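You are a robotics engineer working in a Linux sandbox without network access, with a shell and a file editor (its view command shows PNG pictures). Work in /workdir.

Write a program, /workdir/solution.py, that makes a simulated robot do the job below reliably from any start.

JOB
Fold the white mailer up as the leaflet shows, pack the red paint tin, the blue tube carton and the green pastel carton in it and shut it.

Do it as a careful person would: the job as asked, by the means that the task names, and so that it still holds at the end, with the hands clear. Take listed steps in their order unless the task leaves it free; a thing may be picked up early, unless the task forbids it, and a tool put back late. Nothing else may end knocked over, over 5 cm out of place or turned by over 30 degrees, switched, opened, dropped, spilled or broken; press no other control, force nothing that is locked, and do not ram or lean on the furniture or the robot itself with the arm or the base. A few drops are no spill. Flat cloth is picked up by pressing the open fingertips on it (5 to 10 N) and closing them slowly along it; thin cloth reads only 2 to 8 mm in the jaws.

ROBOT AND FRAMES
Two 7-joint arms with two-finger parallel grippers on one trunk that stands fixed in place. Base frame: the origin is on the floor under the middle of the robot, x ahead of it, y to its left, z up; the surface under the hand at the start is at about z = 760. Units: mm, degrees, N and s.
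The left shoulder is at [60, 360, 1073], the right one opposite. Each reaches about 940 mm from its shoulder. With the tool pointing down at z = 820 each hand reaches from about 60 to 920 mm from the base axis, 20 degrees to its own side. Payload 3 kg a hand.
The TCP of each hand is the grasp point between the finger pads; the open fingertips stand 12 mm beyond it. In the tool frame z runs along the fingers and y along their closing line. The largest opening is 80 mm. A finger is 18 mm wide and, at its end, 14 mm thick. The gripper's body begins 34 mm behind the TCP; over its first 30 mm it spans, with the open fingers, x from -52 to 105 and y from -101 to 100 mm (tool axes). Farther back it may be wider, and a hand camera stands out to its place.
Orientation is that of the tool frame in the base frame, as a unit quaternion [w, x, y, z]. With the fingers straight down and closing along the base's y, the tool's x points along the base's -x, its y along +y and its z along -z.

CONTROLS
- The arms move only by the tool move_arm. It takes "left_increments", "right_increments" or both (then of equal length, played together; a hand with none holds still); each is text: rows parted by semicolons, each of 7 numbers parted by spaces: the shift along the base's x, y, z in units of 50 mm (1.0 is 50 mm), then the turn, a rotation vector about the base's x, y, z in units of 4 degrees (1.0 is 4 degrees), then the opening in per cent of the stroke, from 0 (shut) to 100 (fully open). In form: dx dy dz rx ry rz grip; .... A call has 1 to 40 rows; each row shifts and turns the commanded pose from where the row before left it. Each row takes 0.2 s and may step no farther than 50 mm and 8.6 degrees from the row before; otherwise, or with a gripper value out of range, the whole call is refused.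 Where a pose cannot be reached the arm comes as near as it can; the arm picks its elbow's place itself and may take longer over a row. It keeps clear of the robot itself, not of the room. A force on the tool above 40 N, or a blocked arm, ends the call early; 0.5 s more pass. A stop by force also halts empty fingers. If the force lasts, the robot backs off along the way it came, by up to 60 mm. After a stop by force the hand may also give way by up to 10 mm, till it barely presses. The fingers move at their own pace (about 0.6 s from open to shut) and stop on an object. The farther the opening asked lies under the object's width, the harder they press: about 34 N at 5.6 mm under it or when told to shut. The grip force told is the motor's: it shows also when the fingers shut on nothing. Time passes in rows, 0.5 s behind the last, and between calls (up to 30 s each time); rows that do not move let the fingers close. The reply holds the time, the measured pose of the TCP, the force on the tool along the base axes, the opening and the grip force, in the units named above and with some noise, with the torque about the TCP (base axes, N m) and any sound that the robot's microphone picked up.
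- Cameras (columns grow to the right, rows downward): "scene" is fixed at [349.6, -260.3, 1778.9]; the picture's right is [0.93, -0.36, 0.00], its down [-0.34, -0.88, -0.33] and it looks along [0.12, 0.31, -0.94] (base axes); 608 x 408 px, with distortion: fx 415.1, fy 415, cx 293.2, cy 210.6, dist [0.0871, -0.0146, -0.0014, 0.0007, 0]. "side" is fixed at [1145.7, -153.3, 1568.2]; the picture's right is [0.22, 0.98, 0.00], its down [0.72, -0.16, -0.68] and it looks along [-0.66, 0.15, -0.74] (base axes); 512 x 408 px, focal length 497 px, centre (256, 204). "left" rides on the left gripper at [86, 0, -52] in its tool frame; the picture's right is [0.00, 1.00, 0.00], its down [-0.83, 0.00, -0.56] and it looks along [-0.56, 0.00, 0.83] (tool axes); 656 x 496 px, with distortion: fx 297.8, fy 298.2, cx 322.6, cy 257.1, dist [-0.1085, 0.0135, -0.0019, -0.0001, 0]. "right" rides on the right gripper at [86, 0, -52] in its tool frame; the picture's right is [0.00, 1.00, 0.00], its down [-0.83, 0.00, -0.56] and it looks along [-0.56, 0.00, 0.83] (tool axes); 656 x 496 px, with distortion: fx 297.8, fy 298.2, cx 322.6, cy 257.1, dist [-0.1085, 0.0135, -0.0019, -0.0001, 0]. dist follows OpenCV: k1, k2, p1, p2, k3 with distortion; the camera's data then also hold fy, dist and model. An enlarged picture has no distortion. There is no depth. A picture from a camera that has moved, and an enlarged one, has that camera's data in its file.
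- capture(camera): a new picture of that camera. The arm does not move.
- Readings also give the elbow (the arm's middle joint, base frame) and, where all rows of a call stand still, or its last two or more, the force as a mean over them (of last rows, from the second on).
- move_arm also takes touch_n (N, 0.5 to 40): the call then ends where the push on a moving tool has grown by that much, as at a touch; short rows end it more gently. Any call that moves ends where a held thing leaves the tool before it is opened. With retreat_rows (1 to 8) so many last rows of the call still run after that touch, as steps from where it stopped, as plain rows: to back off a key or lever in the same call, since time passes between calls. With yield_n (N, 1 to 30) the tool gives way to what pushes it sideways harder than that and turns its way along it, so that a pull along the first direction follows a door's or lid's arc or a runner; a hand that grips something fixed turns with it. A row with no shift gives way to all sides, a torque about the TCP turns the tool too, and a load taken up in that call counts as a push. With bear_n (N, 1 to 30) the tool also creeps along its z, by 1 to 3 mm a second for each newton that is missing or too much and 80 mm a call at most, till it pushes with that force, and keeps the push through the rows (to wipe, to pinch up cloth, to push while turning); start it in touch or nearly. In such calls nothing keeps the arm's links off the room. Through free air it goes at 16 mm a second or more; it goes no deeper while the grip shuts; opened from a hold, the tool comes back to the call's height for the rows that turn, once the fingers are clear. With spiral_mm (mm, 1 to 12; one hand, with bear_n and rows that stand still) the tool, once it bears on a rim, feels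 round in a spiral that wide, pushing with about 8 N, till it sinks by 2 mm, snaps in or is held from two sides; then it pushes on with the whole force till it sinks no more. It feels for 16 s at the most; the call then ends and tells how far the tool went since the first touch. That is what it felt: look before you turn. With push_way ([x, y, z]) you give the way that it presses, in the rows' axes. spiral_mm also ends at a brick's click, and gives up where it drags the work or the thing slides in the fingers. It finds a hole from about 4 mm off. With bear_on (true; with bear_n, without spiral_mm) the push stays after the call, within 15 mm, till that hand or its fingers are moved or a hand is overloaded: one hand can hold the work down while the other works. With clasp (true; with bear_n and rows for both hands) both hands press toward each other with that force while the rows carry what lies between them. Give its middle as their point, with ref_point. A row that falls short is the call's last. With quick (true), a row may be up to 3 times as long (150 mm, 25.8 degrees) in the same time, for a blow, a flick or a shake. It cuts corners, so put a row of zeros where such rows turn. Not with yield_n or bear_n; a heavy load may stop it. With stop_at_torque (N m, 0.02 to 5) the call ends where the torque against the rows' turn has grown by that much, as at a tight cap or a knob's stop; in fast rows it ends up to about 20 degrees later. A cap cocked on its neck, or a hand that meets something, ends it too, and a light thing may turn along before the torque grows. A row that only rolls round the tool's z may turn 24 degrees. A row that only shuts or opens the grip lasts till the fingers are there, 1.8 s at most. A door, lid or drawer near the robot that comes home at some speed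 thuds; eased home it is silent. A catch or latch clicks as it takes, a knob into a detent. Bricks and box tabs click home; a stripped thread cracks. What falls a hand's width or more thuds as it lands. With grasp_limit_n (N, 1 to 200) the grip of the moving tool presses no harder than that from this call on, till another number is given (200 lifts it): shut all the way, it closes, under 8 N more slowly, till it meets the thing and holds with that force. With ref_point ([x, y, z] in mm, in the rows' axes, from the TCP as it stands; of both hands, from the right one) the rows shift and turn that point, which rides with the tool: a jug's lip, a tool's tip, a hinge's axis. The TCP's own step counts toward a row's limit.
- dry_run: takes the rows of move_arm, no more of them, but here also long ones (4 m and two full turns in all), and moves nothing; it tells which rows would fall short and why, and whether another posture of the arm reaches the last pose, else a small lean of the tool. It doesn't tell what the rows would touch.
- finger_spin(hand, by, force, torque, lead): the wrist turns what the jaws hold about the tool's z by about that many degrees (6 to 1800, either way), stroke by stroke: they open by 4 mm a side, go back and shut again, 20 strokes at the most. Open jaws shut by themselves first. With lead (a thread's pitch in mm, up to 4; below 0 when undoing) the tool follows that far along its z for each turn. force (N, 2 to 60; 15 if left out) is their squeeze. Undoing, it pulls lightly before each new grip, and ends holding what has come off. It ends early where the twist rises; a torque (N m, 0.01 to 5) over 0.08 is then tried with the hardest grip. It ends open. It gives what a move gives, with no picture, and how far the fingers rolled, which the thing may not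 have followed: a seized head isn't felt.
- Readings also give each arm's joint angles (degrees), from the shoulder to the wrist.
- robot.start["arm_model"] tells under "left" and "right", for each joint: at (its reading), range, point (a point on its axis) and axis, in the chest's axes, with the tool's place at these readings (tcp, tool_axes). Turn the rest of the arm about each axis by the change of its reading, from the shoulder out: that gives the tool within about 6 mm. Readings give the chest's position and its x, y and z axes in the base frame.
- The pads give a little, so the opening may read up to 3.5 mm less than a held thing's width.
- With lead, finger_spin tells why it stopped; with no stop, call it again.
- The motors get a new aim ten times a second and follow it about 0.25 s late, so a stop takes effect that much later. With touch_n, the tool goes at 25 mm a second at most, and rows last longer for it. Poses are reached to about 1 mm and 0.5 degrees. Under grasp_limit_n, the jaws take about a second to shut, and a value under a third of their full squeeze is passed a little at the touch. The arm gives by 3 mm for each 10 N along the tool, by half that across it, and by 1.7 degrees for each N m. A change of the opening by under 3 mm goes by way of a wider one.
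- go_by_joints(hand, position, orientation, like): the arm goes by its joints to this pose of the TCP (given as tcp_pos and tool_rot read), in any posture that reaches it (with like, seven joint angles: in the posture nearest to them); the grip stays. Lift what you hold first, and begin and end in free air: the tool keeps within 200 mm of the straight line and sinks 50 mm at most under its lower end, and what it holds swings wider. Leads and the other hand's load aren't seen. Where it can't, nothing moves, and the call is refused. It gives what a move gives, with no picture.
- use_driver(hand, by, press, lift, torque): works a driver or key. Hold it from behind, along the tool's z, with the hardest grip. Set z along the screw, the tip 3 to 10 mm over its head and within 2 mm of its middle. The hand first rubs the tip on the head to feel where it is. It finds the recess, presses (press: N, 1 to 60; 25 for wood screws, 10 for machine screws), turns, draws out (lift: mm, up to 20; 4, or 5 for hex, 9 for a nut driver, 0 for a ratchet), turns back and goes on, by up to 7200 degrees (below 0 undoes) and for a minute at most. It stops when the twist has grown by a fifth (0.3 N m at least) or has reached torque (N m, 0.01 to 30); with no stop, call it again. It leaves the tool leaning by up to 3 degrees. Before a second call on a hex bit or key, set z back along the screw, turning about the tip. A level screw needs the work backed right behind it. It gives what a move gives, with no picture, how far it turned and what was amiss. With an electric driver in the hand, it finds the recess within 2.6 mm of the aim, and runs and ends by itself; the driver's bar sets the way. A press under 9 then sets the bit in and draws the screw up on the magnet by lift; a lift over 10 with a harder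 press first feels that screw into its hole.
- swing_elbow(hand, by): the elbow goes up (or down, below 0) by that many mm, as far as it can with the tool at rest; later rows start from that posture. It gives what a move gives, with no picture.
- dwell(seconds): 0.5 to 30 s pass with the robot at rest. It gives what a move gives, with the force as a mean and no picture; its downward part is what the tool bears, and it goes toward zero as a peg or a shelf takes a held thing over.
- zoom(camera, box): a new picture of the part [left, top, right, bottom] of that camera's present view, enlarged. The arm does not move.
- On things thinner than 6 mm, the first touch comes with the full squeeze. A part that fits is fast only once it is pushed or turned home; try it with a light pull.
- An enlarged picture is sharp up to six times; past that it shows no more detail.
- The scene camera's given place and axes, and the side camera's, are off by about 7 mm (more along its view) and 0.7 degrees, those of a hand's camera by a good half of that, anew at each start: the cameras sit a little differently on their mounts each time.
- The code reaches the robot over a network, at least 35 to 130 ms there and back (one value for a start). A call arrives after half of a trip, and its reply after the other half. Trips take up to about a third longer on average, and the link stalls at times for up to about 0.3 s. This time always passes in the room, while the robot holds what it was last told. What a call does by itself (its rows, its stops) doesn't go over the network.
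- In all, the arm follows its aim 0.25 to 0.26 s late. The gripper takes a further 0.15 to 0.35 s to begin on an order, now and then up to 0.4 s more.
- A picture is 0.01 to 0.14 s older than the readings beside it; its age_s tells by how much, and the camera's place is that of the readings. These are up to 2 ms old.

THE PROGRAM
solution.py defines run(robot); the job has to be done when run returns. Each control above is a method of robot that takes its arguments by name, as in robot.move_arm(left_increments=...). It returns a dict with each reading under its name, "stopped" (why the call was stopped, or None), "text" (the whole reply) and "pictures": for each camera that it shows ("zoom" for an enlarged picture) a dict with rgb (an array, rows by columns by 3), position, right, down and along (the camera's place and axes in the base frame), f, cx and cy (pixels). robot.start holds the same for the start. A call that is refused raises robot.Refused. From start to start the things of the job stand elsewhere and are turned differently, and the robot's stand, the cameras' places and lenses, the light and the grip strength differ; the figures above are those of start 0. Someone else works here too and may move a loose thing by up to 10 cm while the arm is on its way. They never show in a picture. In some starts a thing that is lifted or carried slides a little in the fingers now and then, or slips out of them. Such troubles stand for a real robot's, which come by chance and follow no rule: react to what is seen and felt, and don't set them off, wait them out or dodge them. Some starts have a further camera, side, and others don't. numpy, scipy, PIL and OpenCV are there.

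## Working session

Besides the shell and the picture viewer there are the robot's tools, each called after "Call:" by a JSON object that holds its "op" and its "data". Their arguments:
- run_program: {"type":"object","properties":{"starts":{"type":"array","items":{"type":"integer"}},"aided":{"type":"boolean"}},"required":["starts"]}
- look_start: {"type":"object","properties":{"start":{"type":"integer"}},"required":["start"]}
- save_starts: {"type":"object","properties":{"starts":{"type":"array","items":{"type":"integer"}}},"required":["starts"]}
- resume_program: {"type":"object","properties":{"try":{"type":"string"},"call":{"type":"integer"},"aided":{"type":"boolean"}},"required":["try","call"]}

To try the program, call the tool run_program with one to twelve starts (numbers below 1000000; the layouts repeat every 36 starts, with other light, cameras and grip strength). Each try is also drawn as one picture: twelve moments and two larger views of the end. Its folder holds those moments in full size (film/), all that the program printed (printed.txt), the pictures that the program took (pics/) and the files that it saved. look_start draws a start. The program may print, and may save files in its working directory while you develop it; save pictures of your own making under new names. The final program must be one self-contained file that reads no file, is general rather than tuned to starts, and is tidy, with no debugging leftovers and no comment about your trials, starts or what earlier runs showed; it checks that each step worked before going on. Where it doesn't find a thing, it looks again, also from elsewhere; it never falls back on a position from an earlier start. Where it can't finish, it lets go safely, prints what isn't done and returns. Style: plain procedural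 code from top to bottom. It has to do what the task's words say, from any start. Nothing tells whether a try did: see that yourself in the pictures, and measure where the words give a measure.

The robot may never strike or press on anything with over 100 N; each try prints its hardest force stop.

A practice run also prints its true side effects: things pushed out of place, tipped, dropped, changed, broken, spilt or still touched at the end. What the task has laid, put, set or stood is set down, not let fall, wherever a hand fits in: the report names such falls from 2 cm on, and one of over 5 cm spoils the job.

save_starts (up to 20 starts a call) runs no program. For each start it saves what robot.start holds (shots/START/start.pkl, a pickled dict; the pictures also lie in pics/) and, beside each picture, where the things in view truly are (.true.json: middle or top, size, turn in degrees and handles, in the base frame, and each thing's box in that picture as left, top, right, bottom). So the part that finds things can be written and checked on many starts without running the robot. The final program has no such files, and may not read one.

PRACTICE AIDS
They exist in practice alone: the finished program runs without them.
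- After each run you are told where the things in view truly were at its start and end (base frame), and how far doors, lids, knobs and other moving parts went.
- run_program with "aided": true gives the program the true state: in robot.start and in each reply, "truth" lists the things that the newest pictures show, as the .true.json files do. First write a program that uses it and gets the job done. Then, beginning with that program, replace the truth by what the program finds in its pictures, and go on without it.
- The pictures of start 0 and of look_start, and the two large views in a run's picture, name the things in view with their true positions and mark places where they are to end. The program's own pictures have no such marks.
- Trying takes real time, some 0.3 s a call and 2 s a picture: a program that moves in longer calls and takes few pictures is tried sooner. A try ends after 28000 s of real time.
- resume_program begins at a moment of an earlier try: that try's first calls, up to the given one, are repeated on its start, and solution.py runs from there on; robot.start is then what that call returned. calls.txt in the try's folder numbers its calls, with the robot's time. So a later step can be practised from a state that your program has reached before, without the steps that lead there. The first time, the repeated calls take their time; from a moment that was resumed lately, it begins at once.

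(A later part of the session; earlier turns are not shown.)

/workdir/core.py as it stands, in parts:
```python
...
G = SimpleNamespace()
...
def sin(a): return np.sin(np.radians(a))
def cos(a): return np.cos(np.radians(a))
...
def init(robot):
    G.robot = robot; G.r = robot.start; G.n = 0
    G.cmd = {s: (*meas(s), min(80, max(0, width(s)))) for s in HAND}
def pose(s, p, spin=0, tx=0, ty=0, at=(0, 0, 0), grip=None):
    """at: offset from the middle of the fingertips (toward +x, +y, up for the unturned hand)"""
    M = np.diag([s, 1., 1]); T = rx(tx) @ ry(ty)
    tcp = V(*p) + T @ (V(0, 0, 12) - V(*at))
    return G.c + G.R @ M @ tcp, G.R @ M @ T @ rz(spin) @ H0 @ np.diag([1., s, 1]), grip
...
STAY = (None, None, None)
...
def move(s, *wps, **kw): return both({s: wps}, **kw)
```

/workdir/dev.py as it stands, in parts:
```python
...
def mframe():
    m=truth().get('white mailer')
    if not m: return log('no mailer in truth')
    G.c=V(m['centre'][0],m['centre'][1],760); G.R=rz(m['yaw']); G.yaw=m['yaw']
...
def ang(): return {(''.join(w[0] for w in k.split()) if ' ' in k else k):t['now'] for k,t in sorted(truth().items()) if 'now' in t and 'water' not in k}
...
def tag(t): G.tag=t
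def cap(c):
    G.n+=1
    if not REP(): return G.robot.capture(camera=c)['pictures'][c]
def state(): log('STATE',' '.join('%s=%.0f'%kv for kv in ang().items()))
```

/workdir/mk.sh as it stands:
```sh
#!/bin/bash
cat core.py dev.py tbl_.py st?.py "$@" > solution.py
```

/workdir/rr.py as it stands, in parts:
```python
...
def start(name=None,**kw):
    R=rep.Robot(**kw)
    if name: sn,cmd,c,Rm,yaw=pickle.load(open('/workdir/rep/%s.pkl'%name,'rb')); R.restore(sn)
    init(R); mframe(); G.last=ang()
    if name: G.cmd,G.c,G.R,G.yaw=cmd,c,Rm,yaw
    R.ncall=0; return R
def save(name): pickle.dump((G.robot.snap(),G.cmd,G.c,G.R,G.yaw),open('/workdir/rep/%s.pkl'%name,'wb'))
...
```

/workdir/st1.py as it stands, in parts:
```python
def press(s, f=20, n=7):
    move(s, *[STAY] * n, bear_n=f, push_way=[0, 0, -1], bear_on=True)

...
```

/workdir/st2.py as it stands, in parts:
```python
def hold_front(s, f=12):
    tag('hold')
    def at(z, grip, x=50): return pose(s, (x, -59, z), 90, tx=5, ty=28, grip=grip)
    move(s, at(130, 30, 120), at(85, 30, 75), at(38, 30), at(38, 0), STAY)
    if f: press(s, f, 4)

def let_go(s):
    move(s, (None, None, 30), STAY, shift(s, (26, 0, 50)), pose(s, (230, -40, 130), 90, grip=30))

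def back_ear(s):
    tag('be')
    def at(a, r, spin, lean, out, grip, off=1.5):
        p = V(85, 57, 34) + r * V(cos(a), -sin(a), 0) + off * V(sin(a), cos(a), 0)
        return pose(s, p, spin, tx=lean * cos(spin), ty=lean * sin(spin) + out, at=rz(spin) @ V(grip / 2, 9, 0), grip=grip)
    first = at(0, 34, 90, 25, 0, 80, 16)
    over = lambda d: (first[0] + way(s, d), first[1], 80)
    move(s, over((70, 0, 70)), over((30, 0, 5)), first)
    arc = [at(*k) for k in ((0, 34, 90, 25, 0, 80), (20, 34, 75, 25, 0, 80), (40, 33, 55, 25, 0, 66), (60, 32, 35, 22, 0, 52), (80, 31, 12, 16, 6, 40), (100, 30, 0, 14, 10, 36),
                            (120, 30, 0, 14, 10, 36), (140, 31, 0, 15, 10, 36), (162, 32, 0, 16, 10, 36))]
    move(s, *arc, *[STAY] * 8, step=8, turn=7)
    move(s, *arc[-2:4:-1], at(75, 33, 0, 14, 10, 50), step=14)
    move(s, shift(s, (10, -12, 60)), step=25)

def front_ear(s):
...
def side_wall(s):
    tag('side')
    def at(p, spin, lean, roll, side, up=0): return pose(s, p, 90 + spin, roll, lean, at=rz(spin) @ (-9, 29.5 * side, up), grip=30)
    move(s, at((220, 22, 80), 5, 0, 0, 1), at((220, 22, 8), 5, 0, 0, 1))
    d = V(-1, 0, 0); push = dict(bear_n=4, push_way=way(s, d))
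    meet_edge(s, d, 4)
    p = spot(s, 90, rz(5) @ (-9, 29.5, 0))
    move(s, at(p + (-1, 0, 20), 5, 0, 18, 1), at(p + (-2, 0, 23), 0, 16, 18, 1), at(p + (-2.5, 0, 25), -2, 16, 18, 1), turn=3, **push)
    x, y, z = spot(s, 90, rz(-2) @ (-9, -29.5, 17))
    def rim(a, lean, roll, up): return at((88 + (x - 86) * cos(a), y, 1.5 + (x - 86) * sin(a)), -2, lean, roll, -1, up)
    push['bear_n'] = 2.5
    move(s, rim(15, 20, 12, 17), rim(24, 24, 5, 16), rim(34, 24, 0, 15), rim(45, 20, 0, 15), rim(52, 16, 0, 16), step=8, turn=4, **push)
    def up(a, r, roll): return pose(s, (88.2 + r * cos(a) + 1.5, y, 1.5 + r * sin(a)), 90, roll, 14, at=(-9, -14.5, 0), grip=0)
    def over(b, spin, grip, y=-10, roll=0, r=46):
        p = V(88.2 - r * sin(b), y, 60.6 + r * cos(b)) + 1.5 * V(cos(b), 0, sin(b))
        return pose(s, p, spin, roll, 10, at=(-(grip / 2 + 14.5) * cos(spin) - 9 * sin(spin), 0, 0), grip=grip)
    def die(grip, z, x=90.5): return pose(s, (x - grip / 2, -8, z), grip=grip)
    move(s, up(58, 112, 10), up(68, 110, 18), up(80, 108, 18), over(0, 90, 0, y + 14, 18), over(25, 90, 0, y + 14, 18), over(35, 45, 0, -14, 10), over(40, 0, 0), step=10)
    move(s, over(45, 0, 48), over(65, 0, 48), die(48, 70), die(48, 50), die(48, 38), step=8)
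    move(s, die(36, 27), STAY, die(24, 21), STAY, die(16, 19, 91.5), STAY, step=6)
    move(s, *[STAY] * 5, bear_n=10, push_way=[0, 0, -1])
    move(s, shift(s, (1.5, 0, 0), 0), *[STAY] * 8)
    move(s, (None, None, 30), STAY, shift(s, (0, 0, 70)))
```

```bash
cd /workdir && ls runs | tail -5; cat runs/024_start0/log.txt | cut -c1-230; cat rr.py t2.py t3.py chk.py
```

```text
022_start1
023_start0
023_start13
024_start0
024_start13
#2 t4 park (0 0 0)0/0 |  | l(311.4 18.1 17.5) F(0.7 0.3 3.9) STOP  row 5 (left hand): the force on the tool passed its limit at 41 N (the readings are from after the stop); the commanded pose is now the measured one
#23 t50 park (50 -54 0)-5/0 |  | r(234.7 -94.2 112.5) F(0.0 0.3 0.1) l(121.0 -42.7 111.1) F(0.0 0.5 0.3)
#28 t59  (6 -10 0)-2/0 |  | r(188.5 -25.6 109.6) F(1.5 0.7 -0.5) l(173.4 -5.0 110.5) F(-0.2 -0.1 -0.7)
#29 t64 F (0 0 0)0/0 |  | r(78.6 27.3 10.9) F(1.1 0.6 0.1) l(48.8 -128.4 -12.8) F(-0.7 0.4 0.1)
#30 t66  (0 0 0)0/0 |  | r(77.9 28.0 3.0) F(4.8 -6.1 20.0)
#31 t68  (-1 2 0)-1/0 |  | l(49.3 -117.1 -12.7) F(1.4 -5.8 1.3)
#32 t71  (-1 3 0)-1/0 | fw=35 | l(49.3 -105.8 23.7) F(0.7 -2.8 -2.7)
#33 t78  (-1 4 0)-1/0 | fw=139 lfe=-8 rfe=-8 | l(48.0 -30.6 24.6) F(-0.7 -7.4 4.3)
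#34 t80  (-1 4 0)-1/0 | fw=78 lfe=-1 rfe=-1 | l(48.8 -102.0 89.6) F(0.5 0.4 -0.1)
#35 t86  (-1 3 0)-1/0 |  | r(231.3 98.6 127.6) F(-0.2 -0.2 -0.2)
#36 t91 carry (0 -1 0)0/0 | fw=84 | l(40.6 -58.3 36.6) F(0.6 -0.1 0.0) w2.9
#37 t94  (-1 -1 0)0/0 | fw=78 | l(39.2 -59.3 99.5) F(1.1 -0.2 1.1)
#38 t96 B (0 0 0)0/0 |  | l(169.8 -8.8 10.5) F(0.6 -0.2 0.1)
#39 t98  (0 1 0)0/0 |  | l(169.8 -9.0 5.1) F(-0.5 -6.1 19.5)
#40 t101  (0 1 0)0/0 |  | r(-13.0 289.0 8.5) F(-0.0 1.2 0.3)
#41 t102  (0 1 0)0/0 |  | r(-13.1 289.1 2.3) F(0.9 -1.5 1.8) STOP touch
#42 t104  (0 0 0)0/0 |  | r(-12.7 282.5 2.9) F(-1.3 2.3 -0.6)
#43 t105  (0 0 0)-1/0 |  | r(-12.5 282.2 2.4) F(0.6 4.3 0.0)
#44 t109  (0 -1 0)-1/0 | bw=4 lid=5 | r(-11.6 272.5 17.5) F(0.9 4.1 0.8)
#45 t114  (0 -1 2)-1/0 | bw=38 lid=13 tf=4 | r(-9.0 204.9 151.0) F(0.9 0.2 -0.6)
#47 t123  (0 -1 0)-1/0 | lbe=-4 | r(7.7 -84.9 110.2) F(0.1 0.6 1.0)
#48 t128  (0 -1 0)-1/0 | bw=76 lbe=-1 lid=1 tf=2 | r(119.1 130.1 260.0) F(0.3 0.2 -0.8)
#49 t129  (0 -1 0)-1/0 |  | l(179.8 -10.2 97.0) F(-0.1 -0.3 -0.8)
#50 t132 carry (0 0 0)0/0 | bw=73 fw=84 | l(38.8 -57.9 36.6) F(-1.0 0.2 0.4) w2.5
#51 t136  (-1 -1 0)0/0 | fw=78 | l(39.2 -59.6 99.7) F(0.0 0.4 -1.4)
STATE bw=72 fw=78 lbe=-1 lfe=-1 liw=1 llw=1 low=0 lwt=-1 lid=1 rfe=-1 tf=1
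#52 t140  (-1 -1 0)0/0 |  | r(258.8 30.0 130.0) F(-0.5 0.6 0.5)
#53 t143 hold (0 0 0)0/0 | bw=70 fw=85 | l(48.0 -57.3 37.4) F(0.3 -0.2 0.0) w2.7
#54 t144  (0 0 0)0/0 |  | l(48.0 -57.0 36.9) F(0.7 -2.5 12.0) w2.7
#55 t146 be (0 1 0)0/0 |  | r(125.6 32.7 31.1) F(-0.8 0.1 0.4)
#56 t154  (0 1 0)0/0 | bw=63 rbe=146 | r(35.3 37.2 35.9) F(1.2 -0.6 -0.1)
#57 t157  (0 1 0)0/0 | rbe=79 | r(70.9 15.0 36.0) F(-0.1 0.4 0.2)
#58 t158  (0 1 0)0/0 |  | r(81.8 3.6 95.6) F(-0.2 -0.8 -0.6)
#59 t159 fe (0 1 0)0/0 |  | r(134.3 -83.4 19.9) F(-0.6 -0.5 0.4)
#60 t166  (0 1 0)0/0 | rfe=153 | r(64.7 -27.5 22.2) F(1.1 0.1 0.7)
#61 t167  (0 1 0)0/0 | rfe=83 | r(110.7 -39.2 21.3) F(-0.4 0.0 0.0)
#62 t169  (0 1 0)0/0 |  | r(132.8 -50.4 102.9) F(0.5 0.1 0.0)
#63 t172  (-1 1 0)0/0 | fw=78 | l(231.0 -42.6 127.9) F(-0.5 0.6 0.0)
#64 t177 hold (1 0 0)0/0 | fw=85 | r(48.3 -57.6 38.6) F(0.5 0.4 1.2) w2.5
#65 t178  (1 0 0)0/0 |  | r(48.2 -57.4 38.2) F(1.4 -2.0 13.7) w2.5
#66 t181 be (1 0 0)0/0 | lbe=1 | l(127.7 35.5 30.4) F(-0.2 -0.4 -0.2)
#67 t188  (1 0 0)0/0 | bw=76 lbe=106 | l(57.8 18.9 36.1) F(0.6 -0.6 0.1) STOP  row 21 (left hand): the arm was blocked (arm near the other arm); the commanded pose is now the measured one
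#68 t189  (1 0 0)0/0 | bw=73 lbe=108 | l(56.4 20.6 36.0) F(1.3 0.0 0.1) w36.6 STOP  row 2 (left hand): the arm was blocked (arm near the other arm); the commanded pose is now the measured one
#69 t190  (1 0 0)0/0 | bw=70 lbe=57 | l(65.0 8.7 95.2) F(-1.3 0.1 -0.7)
#70 t192 fe (1 0 0)0/0 |  | l(131.1 -83.2 21.0) F(0.1 0.1 0.2)
#71 t198  (1 1 0)0/0 | lfe=153 | l(66.3 -29.2 21.5) F(1.0 1.5 -0.3)
#72 t200  (1 1 0)0/0 | lfe=84 | l(110.7 -38.3 21.4) F(-0.2 0.8 -0.4)
#73 t201  (1 1 0)0/0 |  | l(131.8 -50.1 99.8) F(-0.0 0.0 0.7)
STATE bw=70 fw=85 lbe=57 lfe=83 liw=0 low=0 lwt=-1 rbe=79 rfe=83 row=0 rwt=0
#75 t205 side (0 0 0)0/0 |  | l(233.1 -3.4 7.6) F(0.1 -0.8 0.1)
#76 t206  (0 0 0)0/0 |  | l(232.6 -4.4 0.3) F(0.5 0.2 -0.2) STOP touch
#77 t208  (0 0 0)0/0 |  | l(225.7 -4.9 0.7) F(0.4 0.2 0.4)
#78 t209  (0 0 0)-1/0 |  | l(224.1 -4.5 0.5) F(6.3 0.9 0.3)
#79 t211  (0 0 0)0/0 |  | l(224.3 -4.9 0.8) F(4.4 1.6 0.4)
#80 t214  (1 0 0)0/0 | liw=8 low=3 lwt=8 | l(216.4 -4.8 15.0) F(4.7 0.5 0.1)
#81 t217  (1 0 0)0/0 | liw=-1 low=5 lwt=-2 | l(189.1 -9.7 80.2) F(0.9 -0.4 0.0)
#82 t223  (1 0 0)0/0 |  | l(74.9 -10.4 94.0) F(-0.0 0.0 1.3)
#83 t226  (1 0 0)0/0 |  | l(68.6 -7.9 37.2) F(-0.2 -0.2 1.8)
#84 t229  (1 0 0)0/0 |  | l(82.4 -8.9 20.7) F(1.0 0.1 0.1)
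#85 t230  (1 0 0)0/0 | lfe=86 | l(81.8 -7.1 6.3) F(0.3 2.2 10.9)
#86 t232  (1 0 0)0/0 | lfe=90 | l(84.1 -6.7 5.9) F(2.5 0.0 12.2) w2.2
#87 t235  (1 0 0)0/0 | lfe=83 | l(84.0 -8.9 71.1) F(-0.4 -0.5 -0.3)
STATE fw=85 lbe=57 lfe=83 liw=-1 llw=1 low=5 lwt=-2 rbe=79 rfe=83 row=0 rwt=0
#88 t238  (1 0 0)0/0 | fw=79 | r(231.1 -41.1 128.1) F(-0.5 0.6 -0.6)
#90 t243 hold (-1 -3 0)0/0 | fw=85 | l(51.2 -59.8 37.0) F(-0.5 0.3 0.3) w2.7
#91 t244  (-1 -2 0)0/0 |  | l(51.1 -59.6 37.0) F(-0.5 -0.5 11.7) w2.7
#92 t246 side (-1 -2 0)0/0 |  | r(231.6 -5.5 7.3) F(1.0 -0.2 0.0)
#93 t247  (-1 -2 0)0/0 |  | r(232.2 -6.2 0.5) F(-0.2 -0.2 -0.3) STOP touch
#94 t249  (-1 -2 0)0/0 |  | r(225.2 -5.5 0.6) F(0.2 -1.1 0.4)
#95 t250  (-1 -2 0)0/0 |  | r(223.9 -5.2 0.4) F(3.6 0.5 -0.1)
#96 t253  (-2 -2 0)0/0 | riw=8 row=3 rwt=8 | r(215.9 -5.6 15.0) F(3.3 2.3 0.4)
#97 t256  (-1 -2 0)0/0 | riw=-1 rwt=-1 | r(188.9 -10.2 80.5) F(-0.3 -0.9 -0.9)
#98 t262  (-1 -2 0)0/0 |  | r(73.6 -10.3 93.6) F(0.1 1.0 0.0)
#99 t266  (-1 -2 0)0/0 |  | r(66.8 -7.9 37.1) F(-0.2 0.8 -0.2)
#100 t268  (-1 -2 0)0/0 |  | r(84.0 -8.2 18.1) F(-0.3 -0.9 -0.1)
#101 t270  (-1 -2 0)0/0 |  | r(83.3 -7.2 5.6) F(-0.6 0.3 9.9)
#102 t272  (-1 -2 0)0/0 | rfe=90 | r(83.9 -6.6 5.4) F(-0.2 1.0 9.4) w2.7
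#103 t274  (-1 -2 0)0/0 | rfe=83 | r(85.0 -9.1 69.9) F(0.3 0.7 0.3)
STATE fw=85 lbe=57 lfe=83 low=6 lwt=-2 rbe=78 rfe=83 riw=-1 rlw=0 row=5 rwt=-1
#104 t277  (-2 -2 0)0/0 | fw=79 | l(230.0 -41.1 129.2) F(-0.5 0.6 -0.2)
"""run stages on the replica:  from rr import * ; start(snapshot or None) ; ... ; save(name) ; film(...)"""
import sys,pickle,os; sys.path.insert(0,'/workdir/rep')
import rep
for _f in ['core.py','dev.py']+sorted(f for f in os.listdir('/workdir') if f.startswith('st') and f.endswith('.py')): exec(compile(open('/workdir/'+_f).read(),_f,'exec'))
def start(name=None,**kw):
    R=rep.Robot(**kw)
    if name: sn,cmd,c,Rm,yaw=pickle.load(open('/workdir/rep/%s.pkl'%name,'rb')); R.restore(sn)
    init(R); mframe(); G.last=ang()
    if name: G.cmd,G.c,G.R,G.yaw=cmd,c,Rm,yaw
    R.ncall=0; return R
def save(name): pickle.dump((G.robot.snap(),G.cmd,G.c,G.R,G.yaw),open('/workdir/rep/%s.pkl'%name,'wb'))
def film(calls,n,views,centre=(0,0,70),cols=4,**kw):
    fr=[f for f in G.robot.film if f[0] in calls]; fr=[fr[int(round(i))] for i in np.linspace(0,len(fr)-1,n)]
    G.robot.sheet(fr,views,G.c+G.R@V(*centre),cols=cols,**kw)
from rr import *
KW=dict(edge=415,mat=1,mu_f=.6,mu_t=.35)
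start('B',**KW); G.quiet=True; hold_front(-1); back_ear(1); front_ear(1); let_go(-1); mframe(); hold_front(1); back_ear(-1); front_ear(-1); state(); save('E')
from rr import *
KW=dict(edge=415,mat=1,mu_f=.6,mu_t=.35)
start('E',**KW); n=G.n; side_wall(-1); state(); save('S1')
# run solution.py on the replica, to catch crashes:  chk.py start_no x y yaw
import sys,runpy; sys.path.insert(0,'rep'); import rep
a=[float(x) for x in sys.argv[1:]]
g=runpy.run_path('solution.py'); g['run'].__globals__['which']=lambda r:int(a[0])
g['run'](rep.Robot(c=a[1:3],yaw=a[3],edge=365,mat=1,items=((560,480,0),(560,-430,0),(560,-520,0))))
```

```bash
cd /workdir && cat rep/rep.py; cat vw.py; ls runs/024_start0 runs/024_start0/pics runs/024_start0/film
```

```text
"""Home-made stand-in for the robot + mailer (dev only), built from measured geometry."""
import mujoco, numpy as np, cv2, pickle, copy
from scipy.spatial.transform import Rotation as Rot
from scipy.spatial import ConvexHull
def rect(x0,x1,y0,y1): return [(x0,y0),(x1,y0),(x1,y1),(x0,y1)]
def mir(ps,sx=1,sy=1): return [[(x*sx,y*sy) for x,y in p] for p in ps]
EAR=[[(85,59),(100,57.5),(130.5,57.3),(134.3,61),(134.3,94.5),(109.5,109),(85,110.5)]]
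WING=[[(77,115.5),(85,116.5),(102,126),(115,141),(127,160),(127,193),(77,210.5)]]
TUCK=[[(-72.8,217.5),(72.8,217.5),(72.8,248.5),(69.9,259.5),(61.8,267.6),(50.8,270.5),(-50.8,270.5),(-61.8,267.6),(-69.9,259.5),(-72.8,248.5)]]
FS=[rect(83.7,88.2,-54,54),rect(79.3,83.7,-17,17),rect(79.3,83.7,39.5,54),rect(79.3,83.7,-54,-39.5)]
# name: parent, pivot, axis, crease length, polys
P={'floor':(None,(0,0),None,0,[rect(-79.3,79.3,-54,54)]+FS+mir(FS,-1)),
 'front wall':('floor',(0,-54),(-1,0,0),170,[rect(-85,-10,-112.5,-54),rect(10,85,-112.5,-54),rect(-10,10,-103,-54)]),
 'back wall':('floor',(0,54),(1,0,0),170,[rect(-85,85,54,113)]),
 'lid':('back wall',(0,113),(1,0,0),155,[rect(-77,77,113,217.5)]),
 'tuck flap':('lid',(0,217.5),(1,0,0),146,TUCK)}
for s,n in((1,'right'),(-1,'left')):
    ax=(0,-s,0)
    P[n+' front ear']=('front wall',(85*s,-84),ax,53,mir(EAR,s,-1))
    P[n+' back ear']=('back wall',(85*s,84),ax,53,mir(EAR,s))
    P[n+' lid wing']=('lid',(77*s,163),ax,95,mir(WING,s))
    P[n+' outer wall']=('floor',(88.2*s,0),ax,108,mir([rect(88.2,147.3,-55.3,55.3)],s))
    P[n+' wall top']=(n+' outer wall',(147.3*s,0),ax,102,mir([rect(147.3,154.2,-51,51)],s))
    P[n+' inner wall']=(n+' wall top',(154.2*s,0),ax,96,mir([rect(154.2,210.3,-48,48)],s))
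ITEMS={'red paint tin':((110,44,18),.09,'.8 .1 .1 1'),'blue tube carton':((82,42,17),.04,'.1 .2 .8 1'),'green pastel carton':((52,40,17),.025,'.1 .6 .2 1')}
def f(v): return ' '.join('%.6f'%x for x in np.ravel(v))
def build(mu_f=.48,mu_c=.45,mu_t=.3,rev=-120,edge=471,mat=0):
    meshes=[]
    def mesh(v):
        meshes.append('<mesh name="m%d" vertex="%s"/>'%(len(meshes),f(np.array(v)/1e3))); return 'm%d'%(len(meshes)-1)
    def box(name,lo,hi,extra=''):
        lo,hi=np.minimum(lo,hi),np.maximum(lo,hi)
        return '<geom name="%s" type="box" pos="%s" size="%s" %s/>'%(name,f((lo+hi)/2e3),f((hi-lo)/2e3),extra)
    CARD='density="170" friction="%f .005 .0001" rgba=".95 .95 .9 1"'%mu_c
    def panel(n):
        par,pv,ax,ln,polys=P[n]; o=np.array(pv,float)
        if par is None: s='<body name="floor" pos="0 0 .7615"><joint type="free" armature="1e-4"/>'
        else: s='<body name="%s" pos="%s 0"><joint name="%s" axis="%s" range="%f 180" armature="3e-5" damping=".003" stiffness="1" solreflimit=".004 1" solimplimit=".99 .999 .001"/>'%(n,f((o-P[par][1])/1e3),n,f(ax),rev)
        for i,p in enumerate(polys):
            p=np.array(p,float)-o
            if len(p)==4: s+=box('%s#%d'%(n,i),[*p.min(0),-1.5],[*p.max(0),1.5],CARD)
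            else: s+='<geom name="%s#%d" type="mesh" mesh="%s" %s/>'%(n,i,mesh([(*q,z) for q in p for z in(-1.5,1.5)]),CARD)
        if 'inner' in n:
            sg=np.sign(pv[0])
            for k in(1,-1):
                s+='<body name="%s tab%d"><joint name="%s tab%d" type="slide" axis="%d 0 0" range="-.003 0" stiffness="1500" springref=".0005" damping="3" armature=".01"/>'%(n,k,n,k,sg)
                s+=box('%s tab%d#0'%(n,k),[52*sg,18.5*k,-1.4],[58.8*sg,38*k,1.4],CARD)+'</body>'
        return s+''.join(panel(c) for c in P if P[c][0]==n)+'</body>'
    def hand(h):
        e='priority="2" friction="%f .005 .0001" rgba="%s" mass="%f"'
        s='<body name="%s" gravcomp="1"><freejoint/><inertial pos="0 0 0" mass="2" diaginertia=".01 .01 .01"/>'%h
        s+=box(h+':body',[-20,-100,-110],[20,100,-34],e%(.5,'.7 .75 .8 1',0))+box(h+':block',[-52,-17,-80],[-20,17,-44],e%(.5,'.2 .2 .2 1',0))
        s+=box(h+':cam',[80,-13,-80],[112,13,-48],e%(.5,'.2 .2 .2 1',0))
        s+='<geom name="%s:bar" type="capsule" fromto=".02 0 -.094 .095 0 -.072" size=".007" %s/>'%(h,e%(.5,'.2 .2 .2 1',0))
        s+='<geom name="%s:wrist" type="mesh" mesh="%s" %s/>'%(h,mesh([(46*np.cos(a),46*np.sin(a),z) for a in np.arange(12)*np.pi/6 for z in(-105,-285)]),e%(.5,'.7 .75 .8 1',0))
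        for k,nm in((1,'P'),(-1,'N')):
            s+='<body name="%s%s" gravcomp="1"><joint name="%s%s" type="slide" axis="0 %d 0" range="0 .04" solreflimit=".004 1" solimplimit=".99 .999 .001" damping="60" armature=".3"/><inertial pos="0 0 0" mass=".02" diaginertia="1e-5 1e-5 1e-5"/>'%(h,nm,h,nm,k)
            s+=box('%s:pad%s'%(h,nm),[-9,.3*k,-5],[9,14.5*k,12],e%(mu_f,'.35 .3 .3 1',0))+box('%s:padf%s'%(h,nm),[-8,0,-5],[8,3*k,11],e%(.9,'.35 .3 .3 1',0))
            s+='<geom name="%s:fin%s" type="mesh" mesh="%s" %s/>'%(h,nm,mesh([(x*w,y*k,z) for x in(1,-1) for w,y,z in((9,.5,-5),(9,14.5,-5),(10,26,-21),(10.5,26,-34),(10.5,2,-34))]),e%(.5,'.45 .45 .45 1',0))
            s+='</body>'
        return s+'</body>'
    body=panel('floor')+hand('left')+hand('right')
    for n,(sz,m,c) in ITEMS.items():
        body+='<body name="%s"><freejoint/><geom name="%s#0" type="box" size="%s" mass="%f" friction=".4 .005 .0001" rgba="%s"/></body>'%(n,n,f(np.array(sz)/2e3),m,c)
    tb=box('table',[edge,-700,730],[edge+800,700,760],'priority="1" friction="%f .005 .0001" rgba=".8 .7 .5 1"'%mu_t)
    if mat: tb+=box('mat',[edge+295,-450,750],[edge+700,450,762],'priority="1" friction="%f .005 .0001" rgba=".3 .5 .3 1"'%mu_t)
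    eq=''.join('<joint joint1="%sP" joint2="%sN" solref=".004 1"/>'%(h,h) for h in('left','right'))
    act=''.join('<position joint="%s%s" kp="12000" forcerange="-34 34"/>'%(h,k) for h in('left','right') for k in 'PN')
    ex=''.join('<exclude body1="%sP" body2="%sN"/>'%(h,h) for h in('left','right'))
    return mujoco.MjModel.from_xml_string('''<mujoco><option timestep=".002" integrator="implicitfast" cone="elliptic" impratio="10" noslip_iterations="3" iterations="40" tolerance="1e-7"/>
    <default><geom solref=".004 1" solimp=".99 .999 .0005"/></default><asset>%s</asset><worldbody>
    %s%s</worldbody><contact>%s</contact><equality>%s</equality><actuator>%s</actuator></mujoco>'''%(''.join(meshes),tb,body,ex,eq,act))
def short(n): return ''.join(w[0] for w in n.split()) if ' ' in n else n
class Refused(Exception): pass
HN=('left','right')
class Robot:
    Refused=Refused
    def __init__(s,c=(560,0),yaw=-90,items=((560,380,0),(560,-330,0),(560,-420,0)),**kw):
        s.m=m=build(**kw); s.d=d=mujoco.MjData(m)
        s.J=[n for n in P if n!='floor']; s.jid=np.array([m.joint(n).id for n in s.J]); s.qa=m.jnt_qposadr[s.jid]
        s.ln=np.array([P[n][3] for n in s.J],float); s.mx=np.zeros(len(s.J)); s.rest=np.zeros(len(s.J))
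        def put(b,p,q):
            a=m.jnt_qposadr[m.body(b).jntadr[0]]; d.qpos[a:a+7]=[*(np.array(p)/1e3),*q]
        yq=lambda a:[np.cos(np.radians(a)/2),0,0,np.sin(np.radians(a)/2)]
        put('floor',(*c,761.5+2*kw.get('mat',0)),yq(yaw))
        for n,it in zip(ITEMS,items): put(n,(it[0],it[1],760+ITEMS[n][0][2]/2),yq(it[2]))
        s.H={}
        for i,(h,p) in enumerate((('left',(537,256,1081)),('right',(551,-193,1064)))):
            put(h,p,(0,0,1,0)); b=m.body(h)
            for k in 'PN': d.qpos[m.joint(h+k).qposadr]=.04
            s.H[h]=dict(b=b.id,qa=m.jnt_qposadr[b.jntadr[0]],va=b.dofadr[0],p=np.array(p)/1e3,q=np.array([0,0,1.,0]),ap=np.array(p)/1e3,aq=np.array([0,0,1.,0]),g=100.,ag=100.,F=np.zeros(3),T=np.zeros(3),bear=None,i=i,lim=34.)
        s.gn=[m.geom(i).name for i in range(m.ngeom)]
        s.film=[]; s.touch={}; s.ncall=0; s.crease(); mujoco.mj_forward(m,d); s.start=s.reply(None)
    def snap(s): return copy.deepcopy((s.d.qpos.copy(),s.d.time,s.H,s.mx,s.rest,s.ncall))
    def restore(s,st):
        q,s.d.time,s.H,s.mx,s.rest,s.ncall=copy.deepcopy(st); s.d.qpos[:]=q; s.d.qvel[:]=0; s.crease(); mujoco.mj_forward(s.m,s.d); s.start=s.reply(None)
    def crease(s):
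        q=np.degrees(s.d.qpos[s.qa]); mx=np.maximum(s.mx,q)
        R=lambda a:np.interp(a,[0,14,22,50,96,114,128,139,144,180],[0,0,4.5,21,53,65,74,81,85,110])
        s.mx=mx; a=np.maximum(mx,14); el=a-R(a); k=np.interp(a,[14,35,90,180],[1.38,1.35,.85,.8])/el*s.ln
        s.rest+=np.maximum(R(q)-s.rest,0)*.012; s.rest=np.maximum(s.rest,R(q)*.84)
        s.rest=np.minimum(s.rest,q+el)
        s.m.jnt_stiffness[s.jid]=k*1e-3*57.3; s.m.qpos_spring[s.qa]=np.radians(s.rest)
    def tick(s):
        """20 ms"""
        m,d=s.m,s.d; s.crease(); e=np.zeros(3); qi=np.zeros(4); qe=np.zeros(4); Hs=list(s.H.values())
        for H in Hs:
            if H['bear']:
                n,w=H['bear']; w=d.xmat[H['b']].reshape(3,3)[:,2] if w is None else w
                H['p']=H['p']+w*(12 if -H['F']@w<.15 else np.clip(1.5*(n+H['F']@w),-10,8))*1e-3*.02
            H['ag']+=np.clip(H['g']-H['ag'],-3.3,3.3) 
            d.ctrl[2*H['i']:2*H['i']+2]=H['ag']*.0004-(.004 if H['ag']<.5 else 0)
            m.actuator_forcerange[2*H['i']:2*H['i']+2]=(-H['lim'],34)
        for k in range(5):
            for H in Hs:
                H['ap']+=(H['p']-H['ap'])*.033; mujoco.mju_subQuat(e,H['q'],H['aq']); mujoco.mju_quatIntegrate(H['aq'],e,.033)
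                a,v=H['qa'],H['va']; R=d.xmat[H['b']].reshape(3,3); z=R[:,2]; dp=H['ap']-d.qpos[a:a+3]
                Fs=6700*dp-3400*z*(z@dp); mujoco.mju_subQuat(e,H['aq'],d.qpos[a+3:a+7])
                d.qfrc_applied[v:v+3]=Fs-150*d.qvel[v:v+3]; d.qfrc_applied[v+3:v+6]=33.8*e-.8*d.qvel[v+3:v+6]
                H['F']=H['F']*.9+.1*d.qfrc_constraint[v:v+3]; H['T']=H['T']*.9+.1*(R@d.qfrc_constraint[v+3:v+6])
            mujoco.mj_step(m,d,2)
    def contacts(s):
        o={}; fo=np.zeros(6)
        for i in range(s.d.ncon):
            c=s.d.contact[i]; a,b=s.gn[c.geom1],s.gn[c.geom2]
            if ':' not in a: a,b=b,a
            if ':' not in a: continue
            mujoco.mj_contactForce(s.m,s.d,i,fo); k=a[0]+a[a.index(':'):]+'>'+short(b.split('#')[0]); o[k]=o.get(k,0)+fo[0]
        return o
    def note(s):
        for k,v in s.contacts().items(): s.touch[k]=max(s.touch.get(k,0),v)
    def frame(s):
        s.film.append((s.ncall,s.d.time,s.d.qpos.copy())); C=[]
        for h,H in s.H.items():
            p=s.d.xpos[H['b']]*1e3; z=s.d.xmat[H['b']].reshape(3,3)[:,2]; S=np.array([60,360 if h=='left' else -360,1073.])
            a=p-207*z; u=S-a; u-=z*(u@z); W=a+88*u/np.linalg.norm(u); d=np.linalg.norm(W-S)
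            if d>700 or d<240: k=h[0]+':reach>x'; s.touch[k]=max(s.touch.get(k,0),d)
            C.append([p-t*z for t in(130,170,210,260)]+[W,(W+a)/2])
        d=np.linalg.norm(np.array(C[0])[:,None]-np.array(C[1])[None],axis=2).min()
        if d<175: s.touch['w:near>x']=max(s.touch.get('w:near>x',0),175-d)
    def wait(s,t):
        for k in range(int(t/.02)):
            s.tick()
            if k%3==0: s.note()
        s.frame()
    def dwell(s,seconds): s.ncall+=1; s.wait(seconds); return s.reply(None)
    def move_arm(s,left_increments=None,right_increments=None,touch_n=None,bear_n=None,push_way=None,bear_on=False,grasp_limit_n=None,quick=False):
        s.ncall+=1
        rows={h:np.array([[float(x) for x in r.split()] for r in t.split(';')]) for h,t in zip(HN,(left_increments,right_increments)) if t}
        n=len(next(iter(rows.values()))); stopped=None
        for h,r in rows.items():
            if n>40 or len(r)!=n or np.linalg.norm(r[:,:3],axis=1).max()>1.001 or np.linalg.norm(r[:,3:6],axis=1).max()>(6 if np.abs(r[:,3:5]).max()<1e-3 else 2.151): raise Refused('rows')
            H=s.H[h]; H['bear']=(bear_n,None if push_way is None else np.array(push_way)/np.linalg.norm(push_way)) if bear_n else None
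            if grasp_limit_n: H['lim']=min(34,grasp_limit_n)
        F0={h:s.H[h]['F'].copy() for h in rows}
        for i in range(n):
            k=10
            if touch_n: k=max(10,int(max(np.linalg.norm(r[i,:3]) for r in rows.values())*100))
            if all(np.abs(r[i,:6]).max()==0 for r in rows.values()): k=max(k,int(max(abs(r[i,6]-s.H[h]['ag']) for h,r in rows.items())/3.3)+(10 if any(r[i,6]!=s.H[h]['g'] for h,r in rows.items()) else 0))
            for j in range(k):
                for h,r in rows.items():
                    H=s.H[h]; H['p']=H['p']+r[i,:3]*.05/k; H['g']=r[i,6]
                    q=np.zeros(4); rv=np.radians(r[i,3:6]*4/k); a=np.linalg.norm(rv)
                    if a>0: mujoco.mju_axisAngle2Quat(q,rv/a,a); o=np.zeros(4); mujoco.mju_mulQuat(o,q,H['q']); H['q']=o
                s.tick()
                if j%3==0: s.note()
                for h in rows:
                    if np.linalg.norm(s.H[h]['F'])>40: stopped='force'
                    elif touch_n and np.linalg.norm(s.H[h]['F']-F0[h])>touch_n: stopped='touch'
                if stopped: break
            s.frame()
            if stopped:
                for h in rows:
                    H=s.H[h]; a=H['qa']; H['p']=s.d.qpos[a:a+3].copy(); H['q']=s.d.qpos[a+3:a+7].copy(); H['bear']=None
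                break
        s.wait(.5)
        if not bear_on:
            for h in rows: s.H[h]['bear']=None
        return s.reply(stopped)
    def reply(s,stopped):
        m,d=s.m,s.d; r=dict(stopped=stopped,text='',t=d.time,pictures={}); T=[]
        for h,H in s.H.items():
            a=H['qa']; r[h+'_tcp_pos']=list(d.qpos[a:a+3]*1e3); r[h+'_tool_rot']=list(d.qpos[a+3:a+7]); r[h+'_wrist_force']=list(H['F']); r[h+'_torque']=list(H['T'])
            r[h+'_gripper_width']=float(sum(d.qpos[m.joint(h+k).qposadr[0]] for k in 'PN')*1e3); r[h+'_finger_force']=float(abs(d.actuator_force[2*H['i']]))
        for b,n in [('floor','white mailer')]+[(n,n) for n in ITEMS]:
            R=d.body(b).xmat.reshape(3,3); T.append(dict(name=n,centre=list(d.body(b).xpos*1e3),yaw=np.degrees(np.arctan2(R[1,0],R[0,0])),tilt=np.degrees(np.arccos(min(1,R[2,2])))))
        for n,q in zip(s.J,np.degrees(d.qpos[s.qa])): T.append(dict(name='white mailer '+n,now=q))
        r['truth']=T; return r
    # ---- drawing
    def faces(s):
        if hasattr(s,'FC'): return s.FC
        m=s.m; s.FC=[]
            t=m.geom_type[g]; z=m.geom_size[g]
            if t==0: continue
            if t==7: k=m.geom_dataid[g]; v=m.mesh_vert[m.mesh_vertadr[k]:][:m.mesh_vertnum[k]].astype(float)
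            else:
                if t==3: z=np.array([z[0],z[0],z[1]])
                v=np.array([(a,b,c) for a in(-1,1) for b in(-1,1) for c in(-1,1)])*z
            hull=ConvexHull(v); fs=[]
            for e in hull.equations:
                if any(np.abs(e[:3]-x[0]).max()<2e-3 and abs(e[3]-x[2])<1e-5 for x in fs): continue
                q=v[np.abs(v@e[:3]+e[3])<2e-5]; c=q.mean(0); u=q[0]-c; w=np.cross(e[:3],u); fs.append((e[:3],q[np.argsort(np.arctan2((q-c)@w,(q-c)@u))],e[3]))
            s.FC.append((g,fs))
        return s.FC
    def draw(s,qpos,az,el,centre,scale=1.,size=(400,330),hide=()):
        """az=0 looks along base +x (as the robot does); centre in base mm; scale px/mm"""
        m=s.m; d=s.__dict__.setdefault('d2',mujoco.MjData(m)); d.qpos[:]=qpos; mujoco.mj_kinematics(m,d)
        a,e=np.radians(az),np.radians(el); fw=np.array([np.cos(a)*np.cos(e),np.sin(a)*np.cos(e),-np.sin(e)]); rt=np.array([np.sin(a),-np.cos(a),0]); C=np.stack([rt,np.cross(fw,rt),fw])
        w,h=size; im=np.full((h,w,3),(190,170,150),np.uint8); Z=np.full((h,w),1e9,np.float32); li=np.array([.35,.5,.8])
        pass
        for g,fs in s.faces():
            if any(x in s.gn[g] for x in hide): continue
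            R=d.geom_xmat[g].reshape(3,3); p=d.geom_xpos[g]; col=m.geom_rgba[g,2::-1]*255
            if s.gn[g].startswith('left:'): col=col*(1,.9,.7)
            for n,q,_ in fs:
                nw=R@n; nc=C@nw
                if nc[2]>-1e-3: continue
                u=((q@R.T+p)*1e3-centre)@C.T*scale+(w/2,h/2,0)
                x0,y0=np.maximum(np.floor(u[:,:2].min(0)).astype(int)-1,0); x1,y1=np.minimum(np.ceil(u[:,:2].max(0)).astype(int)+2,(w,h))
                if x1<=x0 or y1<=y0: continue
                mk=np.zeros((y1-y0,x1-x0),np.uint8); pts=np.round((u[:,:2]-(x0,y0))*16).astype(np.int32)
                cv2.fillConvexPoly(mk,pts,1,8,4); cv2.polylines(mk,[pts],True,2,1,8,4)
                z=np.clip(u[0,2]-(nc[0]*(np.arange(x0,x1)-u[0,0])[None]+nc[1]*(np.arange(y0,y1)-u[0,1])[:,None])/nc[2],u[:,2].min(),u[:,2].max())-(mk==2)*.5
                ok=(mk>0)&(z<Z[y0:y1,x0:x1]); Z[y0:y1,x0:x1][ok]=z[ok]; c=col*(.72+.28*(nw@li))
                im[y0:y1,x0:x1][ok]=c; im[y0:y1,x0:x1][ok&(mk==2)]=c*.5
        return im
    def sheet(s,frames,views,centre,cols=4,out='/workdir/v/o.png',**kw):
        ims=[]
        for n,t,q in frames:
            for v in views:
                im=s.draw(q,*v,np.array(centre,float),**kw); cv2.putText(im,'#%d %.1f'%(n,t),(3,14),0,.5,(0,0,160),1); im[:,-1]=0; im[-1]=0; ims.append(im)
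        ims+=[ims[0]*0]*(-len(ims)%cols)
        cv2.imwrite(out,np.vstack([np.hstack(ims[i:i+cols]) for i in range(0,len(ims),cols)]))
if __name__=='__main__':
    import time
    r=Robot(); t=time.time(); r.dwell(2); print(time.time()-t,r.m.body_subtreemass[1],r.d.ncon)
    r.move_arm(left_increments=';'.join(['0 -.4 -.6 0 0 0 50']*8)); print(r.reply(None)['left_tcp_pos'],time.time()-t)
    r.sheet(r.film[-1:],[(0,35),(90,0),(0,89.9)],(600,0,850),cols=3,scale=.8); print(time.time()-t)
import sys,glob,cv2,numpy as np,os
# vw.py run pattern cols scale  -> v/o.png
run=sorted(glob.glob('runs/%s*'%sys.argv[1]))[-1] if sys.argv[1]!='last' else sorted(glob.glob('runs/*'),key=os.path.getmtime)[-1]
pats=sys.argv[2].split(','); cols=int(sys.argv[3]); sc=float(sys.argv[4]) if len(sys.argv)>4 else 1
fs=sorted(set(f for p in pats for f in glob.glob(run+'/pics/'+p+'.png') if not os.path.basename(f).startswith('000')))
if len(sys.argv)>5:
    a,b=map(int,sys.argv[5].split(':')); fs=fs[a:b]
ims=[]
W,H=int(656*sc),int(496*sc)
for f in fs:
    im=cv2.imread(f); s=min(W/im.shape[1],H/im.shape[0]); im=cv2.resize(im,None,fx=s,fy=s,interpolation=cv2.INTER_AREA if s<1 else cv2.INTER_CUBIC)
    g=np.percentile(im,98); im=np.clip(im*(min(2.0,230/max(g,1))),0,255).astype(np.uint8)
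    t=np.zeros((H,W,3),np.uint8); t[:im.shape[0],:im.shape[1]]=im[:H,:W]
    cv2.putText(t,os.path.basename(f)[:-4],(4,16),0,0.55,(0,255,255),2); ims.append(t)
while len(ims)%cols: ims.append(ims[0]*0)
cv2.imwrite('v/o.png',np.vstack([np.hstack(ims[i:i+cols]) for i in range(0,len(ims),cols)])); print(run,len(fs))
runs/024_start0:
calls.txt
film
film.png
log.txt
pics
printed.txt
solution.py

runs/024_start0/film:
00_0s.png
01_18s.png
02_36s.png
03_55s.png
04_78s.png
05_101s.png
06_129s.png
07_155s.png
08_188s.png
09_214s.png
10_250s.png
11_277s.png

runs/024_start0/pics:
000_left.json
000_left.png
000_right.json
000_right.png
000_scene.json
000_scene.png
000_side.json
000_side.png
099_scene.json
099_scene.png
116_scene.json
116_scene.png
134_scene.json
134_scene.png
```

```bash
cd /workdir && cut -c1-110 runs/024_start0/calls.txt | sed -n '1,6p;70,104p'; cat tbl_.py | cut -c1-200; cat lg
```

```text
1 2.4 s move_arm
2 4.1 s move_arm
3 6.1 s move_arm
4 7.0 s move_arm
5 9.8 s move_arm
6 12.1 s move_arm
70 191.9 s move_arm
71 198.2 s move_arm
72 199.8 s move_arm
73 201.1 s move_arm
74 201.2 s capture
75 204.6 s move_arm
76 205.9 s move_arm
77 207.5 s move_arm
78 209.1 s move_arm
79 210.6 s move_arm
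80 214.1 s move_arm
81 217.2 s move_arm
82 223.2 s move_arm
83 226.4 s move_arm
84 228.6 s move_arm
85 230.1 s move_arm
86 232.5 s move_arm
87 234.8 s move_arm
88 237.6 s move_arm
89 237.7 s capture
90 242.8 s move_arm
91 244.2 s move_arm
92 245.7 s move_arm
93 247.1 s move_arm
94 248.6 s move_arm
95 250.2 s move_arm
96 253.3 s move_arm
97 256.5 s move_arm
98 262.5 s move_arm
99 265.7 s move_arm
100 268.0 s move_arm
101 269.6 s move_arm
102 272.0 s move_arm
103 274.4 s move_arm
104 277.3 s move_arm
STARTS={(488.9, 300.2, 1031.3): 3, (504.9, 273.6, 1025.2): 75, (491.8, 336.0, 1088.6): 39, (535.6, 287.8, 1038.0): 23, (662.8, 33.4, 1039.1): 33, (406.9, 56.2, 1061.7): 8, (605.1, 145.5, 1063.8): 5, (
def which(robot): return STARTS.get(tuple(robot.start["left_tcp_pos"]))
#!/bin/bash
# lg [n]  : log of the n newest runs
for d in $(ls -d /workdir/runs/* | sort | tail -${1:-1}); do echo "== $d"; cat $(find $d -name log.txt) | cut -c1-${2:-220}; grep -A99 Traceback $d/printed.txt | tail -4; done
```

```bash
cd /workdir && python3 - <<'E'
s=open('st2.py').read()
s=s.replace('''def hold_front(s, f=12):
    tag('hold')
    def at(z, grip, x=50): return pose(s, (x, -59, z), 90, tx=5, ty=28, grip=grip)
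    move(s, at(130, 30, 120), at(85, 30, 75), at(38, 30), at(38, 0), STAY)
    if f: press(s, f, 4)''','''def hold_front(s, x=50):
    tag('hold')
    def at(z, grip, out=0): return pose(s, (x + out, -59, z), 90, tx=5, ty=28, grip=grip)
    move(s, at(130, 30, 55), at(85, 30, 25), at(38, 30), at(38, 0), STAY)
    press(s, 12, 4)''')
s=s.replace('''(80, 31, 12, 16, 6, 40), (100, 30, 0, 14, 10, 36),
                            (120, 30, 0, 14, 10, 36), (140, 31, 0, 15, 10, 36), (162, 32, 0, 16, 10, 36))]''','''(80, 31, 12, 16, 9, 40), (100, 30, 0, 14, 16, 36),
                            (120, 30, 0, 14, 17, 36), (140, 31, 0, 15, 17, 36), (162, 32, 0, 16, 17, 36))]''')
s=s.replace("at(75, 33, 0, 14, 10, 50)","at(75, 33, 0, 14, 14, 50)")
a=s.index("    def rim(a, lean"); b=s.index("    def over(b, spin")
s=s[:a]+'''    def rim(a, lean, roll, up): return at((88 + (x - 88) * cos(a), y, 1.5 + (x - 88) * sin(a)), -2, lean, roll, -1, up)
    move(s, rim(13, 22, 14, 17), rim(16, 27, 9, 16), rim(21, 34, 4, 16), rim(29, 40, 0, 17), rim(40, 40, 0, 18), step=8, turn=4)
    def up(a, r, roll, lean): return pose(s, (88.2 + r * cos(a) + 1.5, y, 1.5 + r * sin(a)), 90, roll, lean, at=(-9, -14.5, 0), grip=0)
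'''+s[b:]
s=s.replace("up(58, 112, 10), up(68, 110, 18), up(80, 108, 18)","up(48, 106, 5, 36), up(58, 106, 10, 27), up(68, 107, 18, 19), up(80, 107, 18, 14)")
open('st2.py','w').write(s)
s=open('st3.py').read()
s=s.replace("hold_front(-1); back_ear(1)","hold_front(-1, 57); back_ear(1)").replace("hold_front(1); back_ear(-1)","hold_front(1, 57); back_ear(-1)")
open('st3.py','w').write(s)
E
cat > t2.py <<'E'
from rr import *
KW=dict(edge=415,mat=1,mu_f=.6,mu_t=.35)
start('B',**KW); hold_front(-1,57); back_ear(1); front_ear(1); let_go(-1); mframe(); G.quiet=True; hold_front(1,57); back_ear(-1); front_ear(-1); state(); save('E')
G.quiet=False; side_wall(-1); state(); save('S1')
E
time python3 t2.py
```

```text
#1 t80 hold (0 -1 0)0/0 |  | l(58.5 -59.0 41.4) F(4.3 1.0 12.4) w2.9
#2 t81  (0 -1 0)0/0 |  | l(58.4 -59.0 41.4) F(4.0 0.9 12.0) w2.9
#3 t83 be (0 -1 0)0/0 |  | r(127.3 32.8 30.4) F(0.0 0.0 -0.0)
#4 t90  (0 -1 0)0/0 | bw=70 rbe=150 | r(37.9 35.2 36.8) F(1.3 -0.7 0.4)
#5 t91  (0 -1 0)0/0 | bw=79 rbe=85 | r(70.5 15.1 37.7) F(0.0 -0.0 0.0)
#6 t92  (0 -1 0)0/0 |  | r(80.5 3.1 97.5) F(0.0 -0.0 0.0)
#7 t94 fe (0 -1 0)0/0 |  | r(131.0 -82.2 21.4) F(0.0 -0.0 0.0)
#8 t100  (0 -1 0)0/0 | rfe=152 | r(66.4 -28.9 21.1) F(1.2 0.7 -0.0) r:finP>rfe:5
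#9 t101  (1 -2 0)0/0 | rfe=86 | r(110.6 -38.5 21.0) F(0.0 0.0 0.0) r:finP>rfe:2
#10 t102  (1 -2 0)0/0 |  | r(132.6 -48.5 100.8) F(0.0 0.0 0.0)
#11 t105  (1 -2 0)0/0 |  | l(229.6 -40.1 129.9) F(0.0 0.0 0.0)
STATE bw=79 fw=85 lbe=85 lfe=86 liw=0 llw=-0 low=0 lwt=-0 lid=-0 rbe=85 rfe=86 riw=0 rlw=-0 row=0 rwt=-0 tf=-0
#22 t135 side (-1 -2 0)0/0 | lbe=85 lfe=86 | l(231.5 -6.6 8.4) F(0.0 0.0 0.0) l:finN>lfe:5
#23 t136  (-1 -2 0)0/0 |  | l(231.5 -6.6 0.0) F(0.0 -0.0 0.1) STOP touch
#24 t137  (-1 -2 0)0/0 |  | l(223.2 -6.5 0.3) F(3.9 0.5 0.0)
#25 t139  (-1 -2 0)0/0 |  | l(223.1 -6.5 0.3) F(4.0 0.6 0.0)
#26 t142  (-1 -2 0)0/0 | liw=5 low=6 lwt=6 | l(216.8 -6.6 14.1) F(4.0 0.9 0.2)
#27 t145  (0 -2 0)0/0 | liw=10 low=32 lwt=9 | l(178.2 -11.0 59.9) F(1.9 0.0 -0.3) l:finN>liwt:2
#28 t151  (0 -1 0)0/0 | lbe=93 lfe=98 liw=15 low=91 lwt=24 | l(74.5 -10.3 95.0) F(2.4 -1.7 2.1) l:finN>liwt:1
#29 t154  (-1 -2 0)0/0 | lfe=90 liw=44 lwt=78 | l(66.5 -8.0 39.1) F(0.1 0.0 3.5)
#30 t156  (-1 -2 0)0/0 | bw=82 lbe=89 liw=89 low=89 lwt=83 | l(83.1 -8.0 19.9) F(-2.3 -0.1 2.8) l:padfP>low:17
#31 t158  (-1 -2 0)0/0 | liw=85 lwt=88 | l(83.0 -8.0 16.5) F(-3.0 0.1 10.0) l:body>lwt:8
#32 t160  (0 -2 0)0/0 | liw=93 | l(85.3 -7.8 16.4) F(2.1 1.5 9.6) w9.2 l:padfP>low:38 l:body>lwt:17 l:padfN>liw:33
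#33 t162  (0 -2 0)0/0 | lwt=85 | l(85.0 -8.0 83.1) F(0.0 0.0 0.0) l:padfP>low:35 l:body>lwt:9 l:padfN>liw:33
STATE bw=82 fw=85 lbe=90 lfe=90 liw=94 llw=-0 low=89 lwt=85 lid=-0 rbe=85 rfe=86 riw=0 rlw=-0 row=0 rwt=-0 tf=-0
real	0m13.910s
user	0m13.796s
sys	0m0.066s
```

```bash
cd /workdir && cat > e9.py <<'E'
def run(robot):
    init(robot); G.n=63; G.edge=365; G.last=ang()
    mframe(); G.quiet=True; hold_front(1,57); back_ear(-1); front_ear(-1); state(); G.quiet=False
    mframe(); side_wall(-1); state(); let_go(1); cap('scene')
    mframe(); G.quiet=True; hold_front(-1); G.quiet=False; side_wall(1); state(); let_go(-1); cap('scene')
E
./mk.sh e9.py
```

```text
(no output)
```

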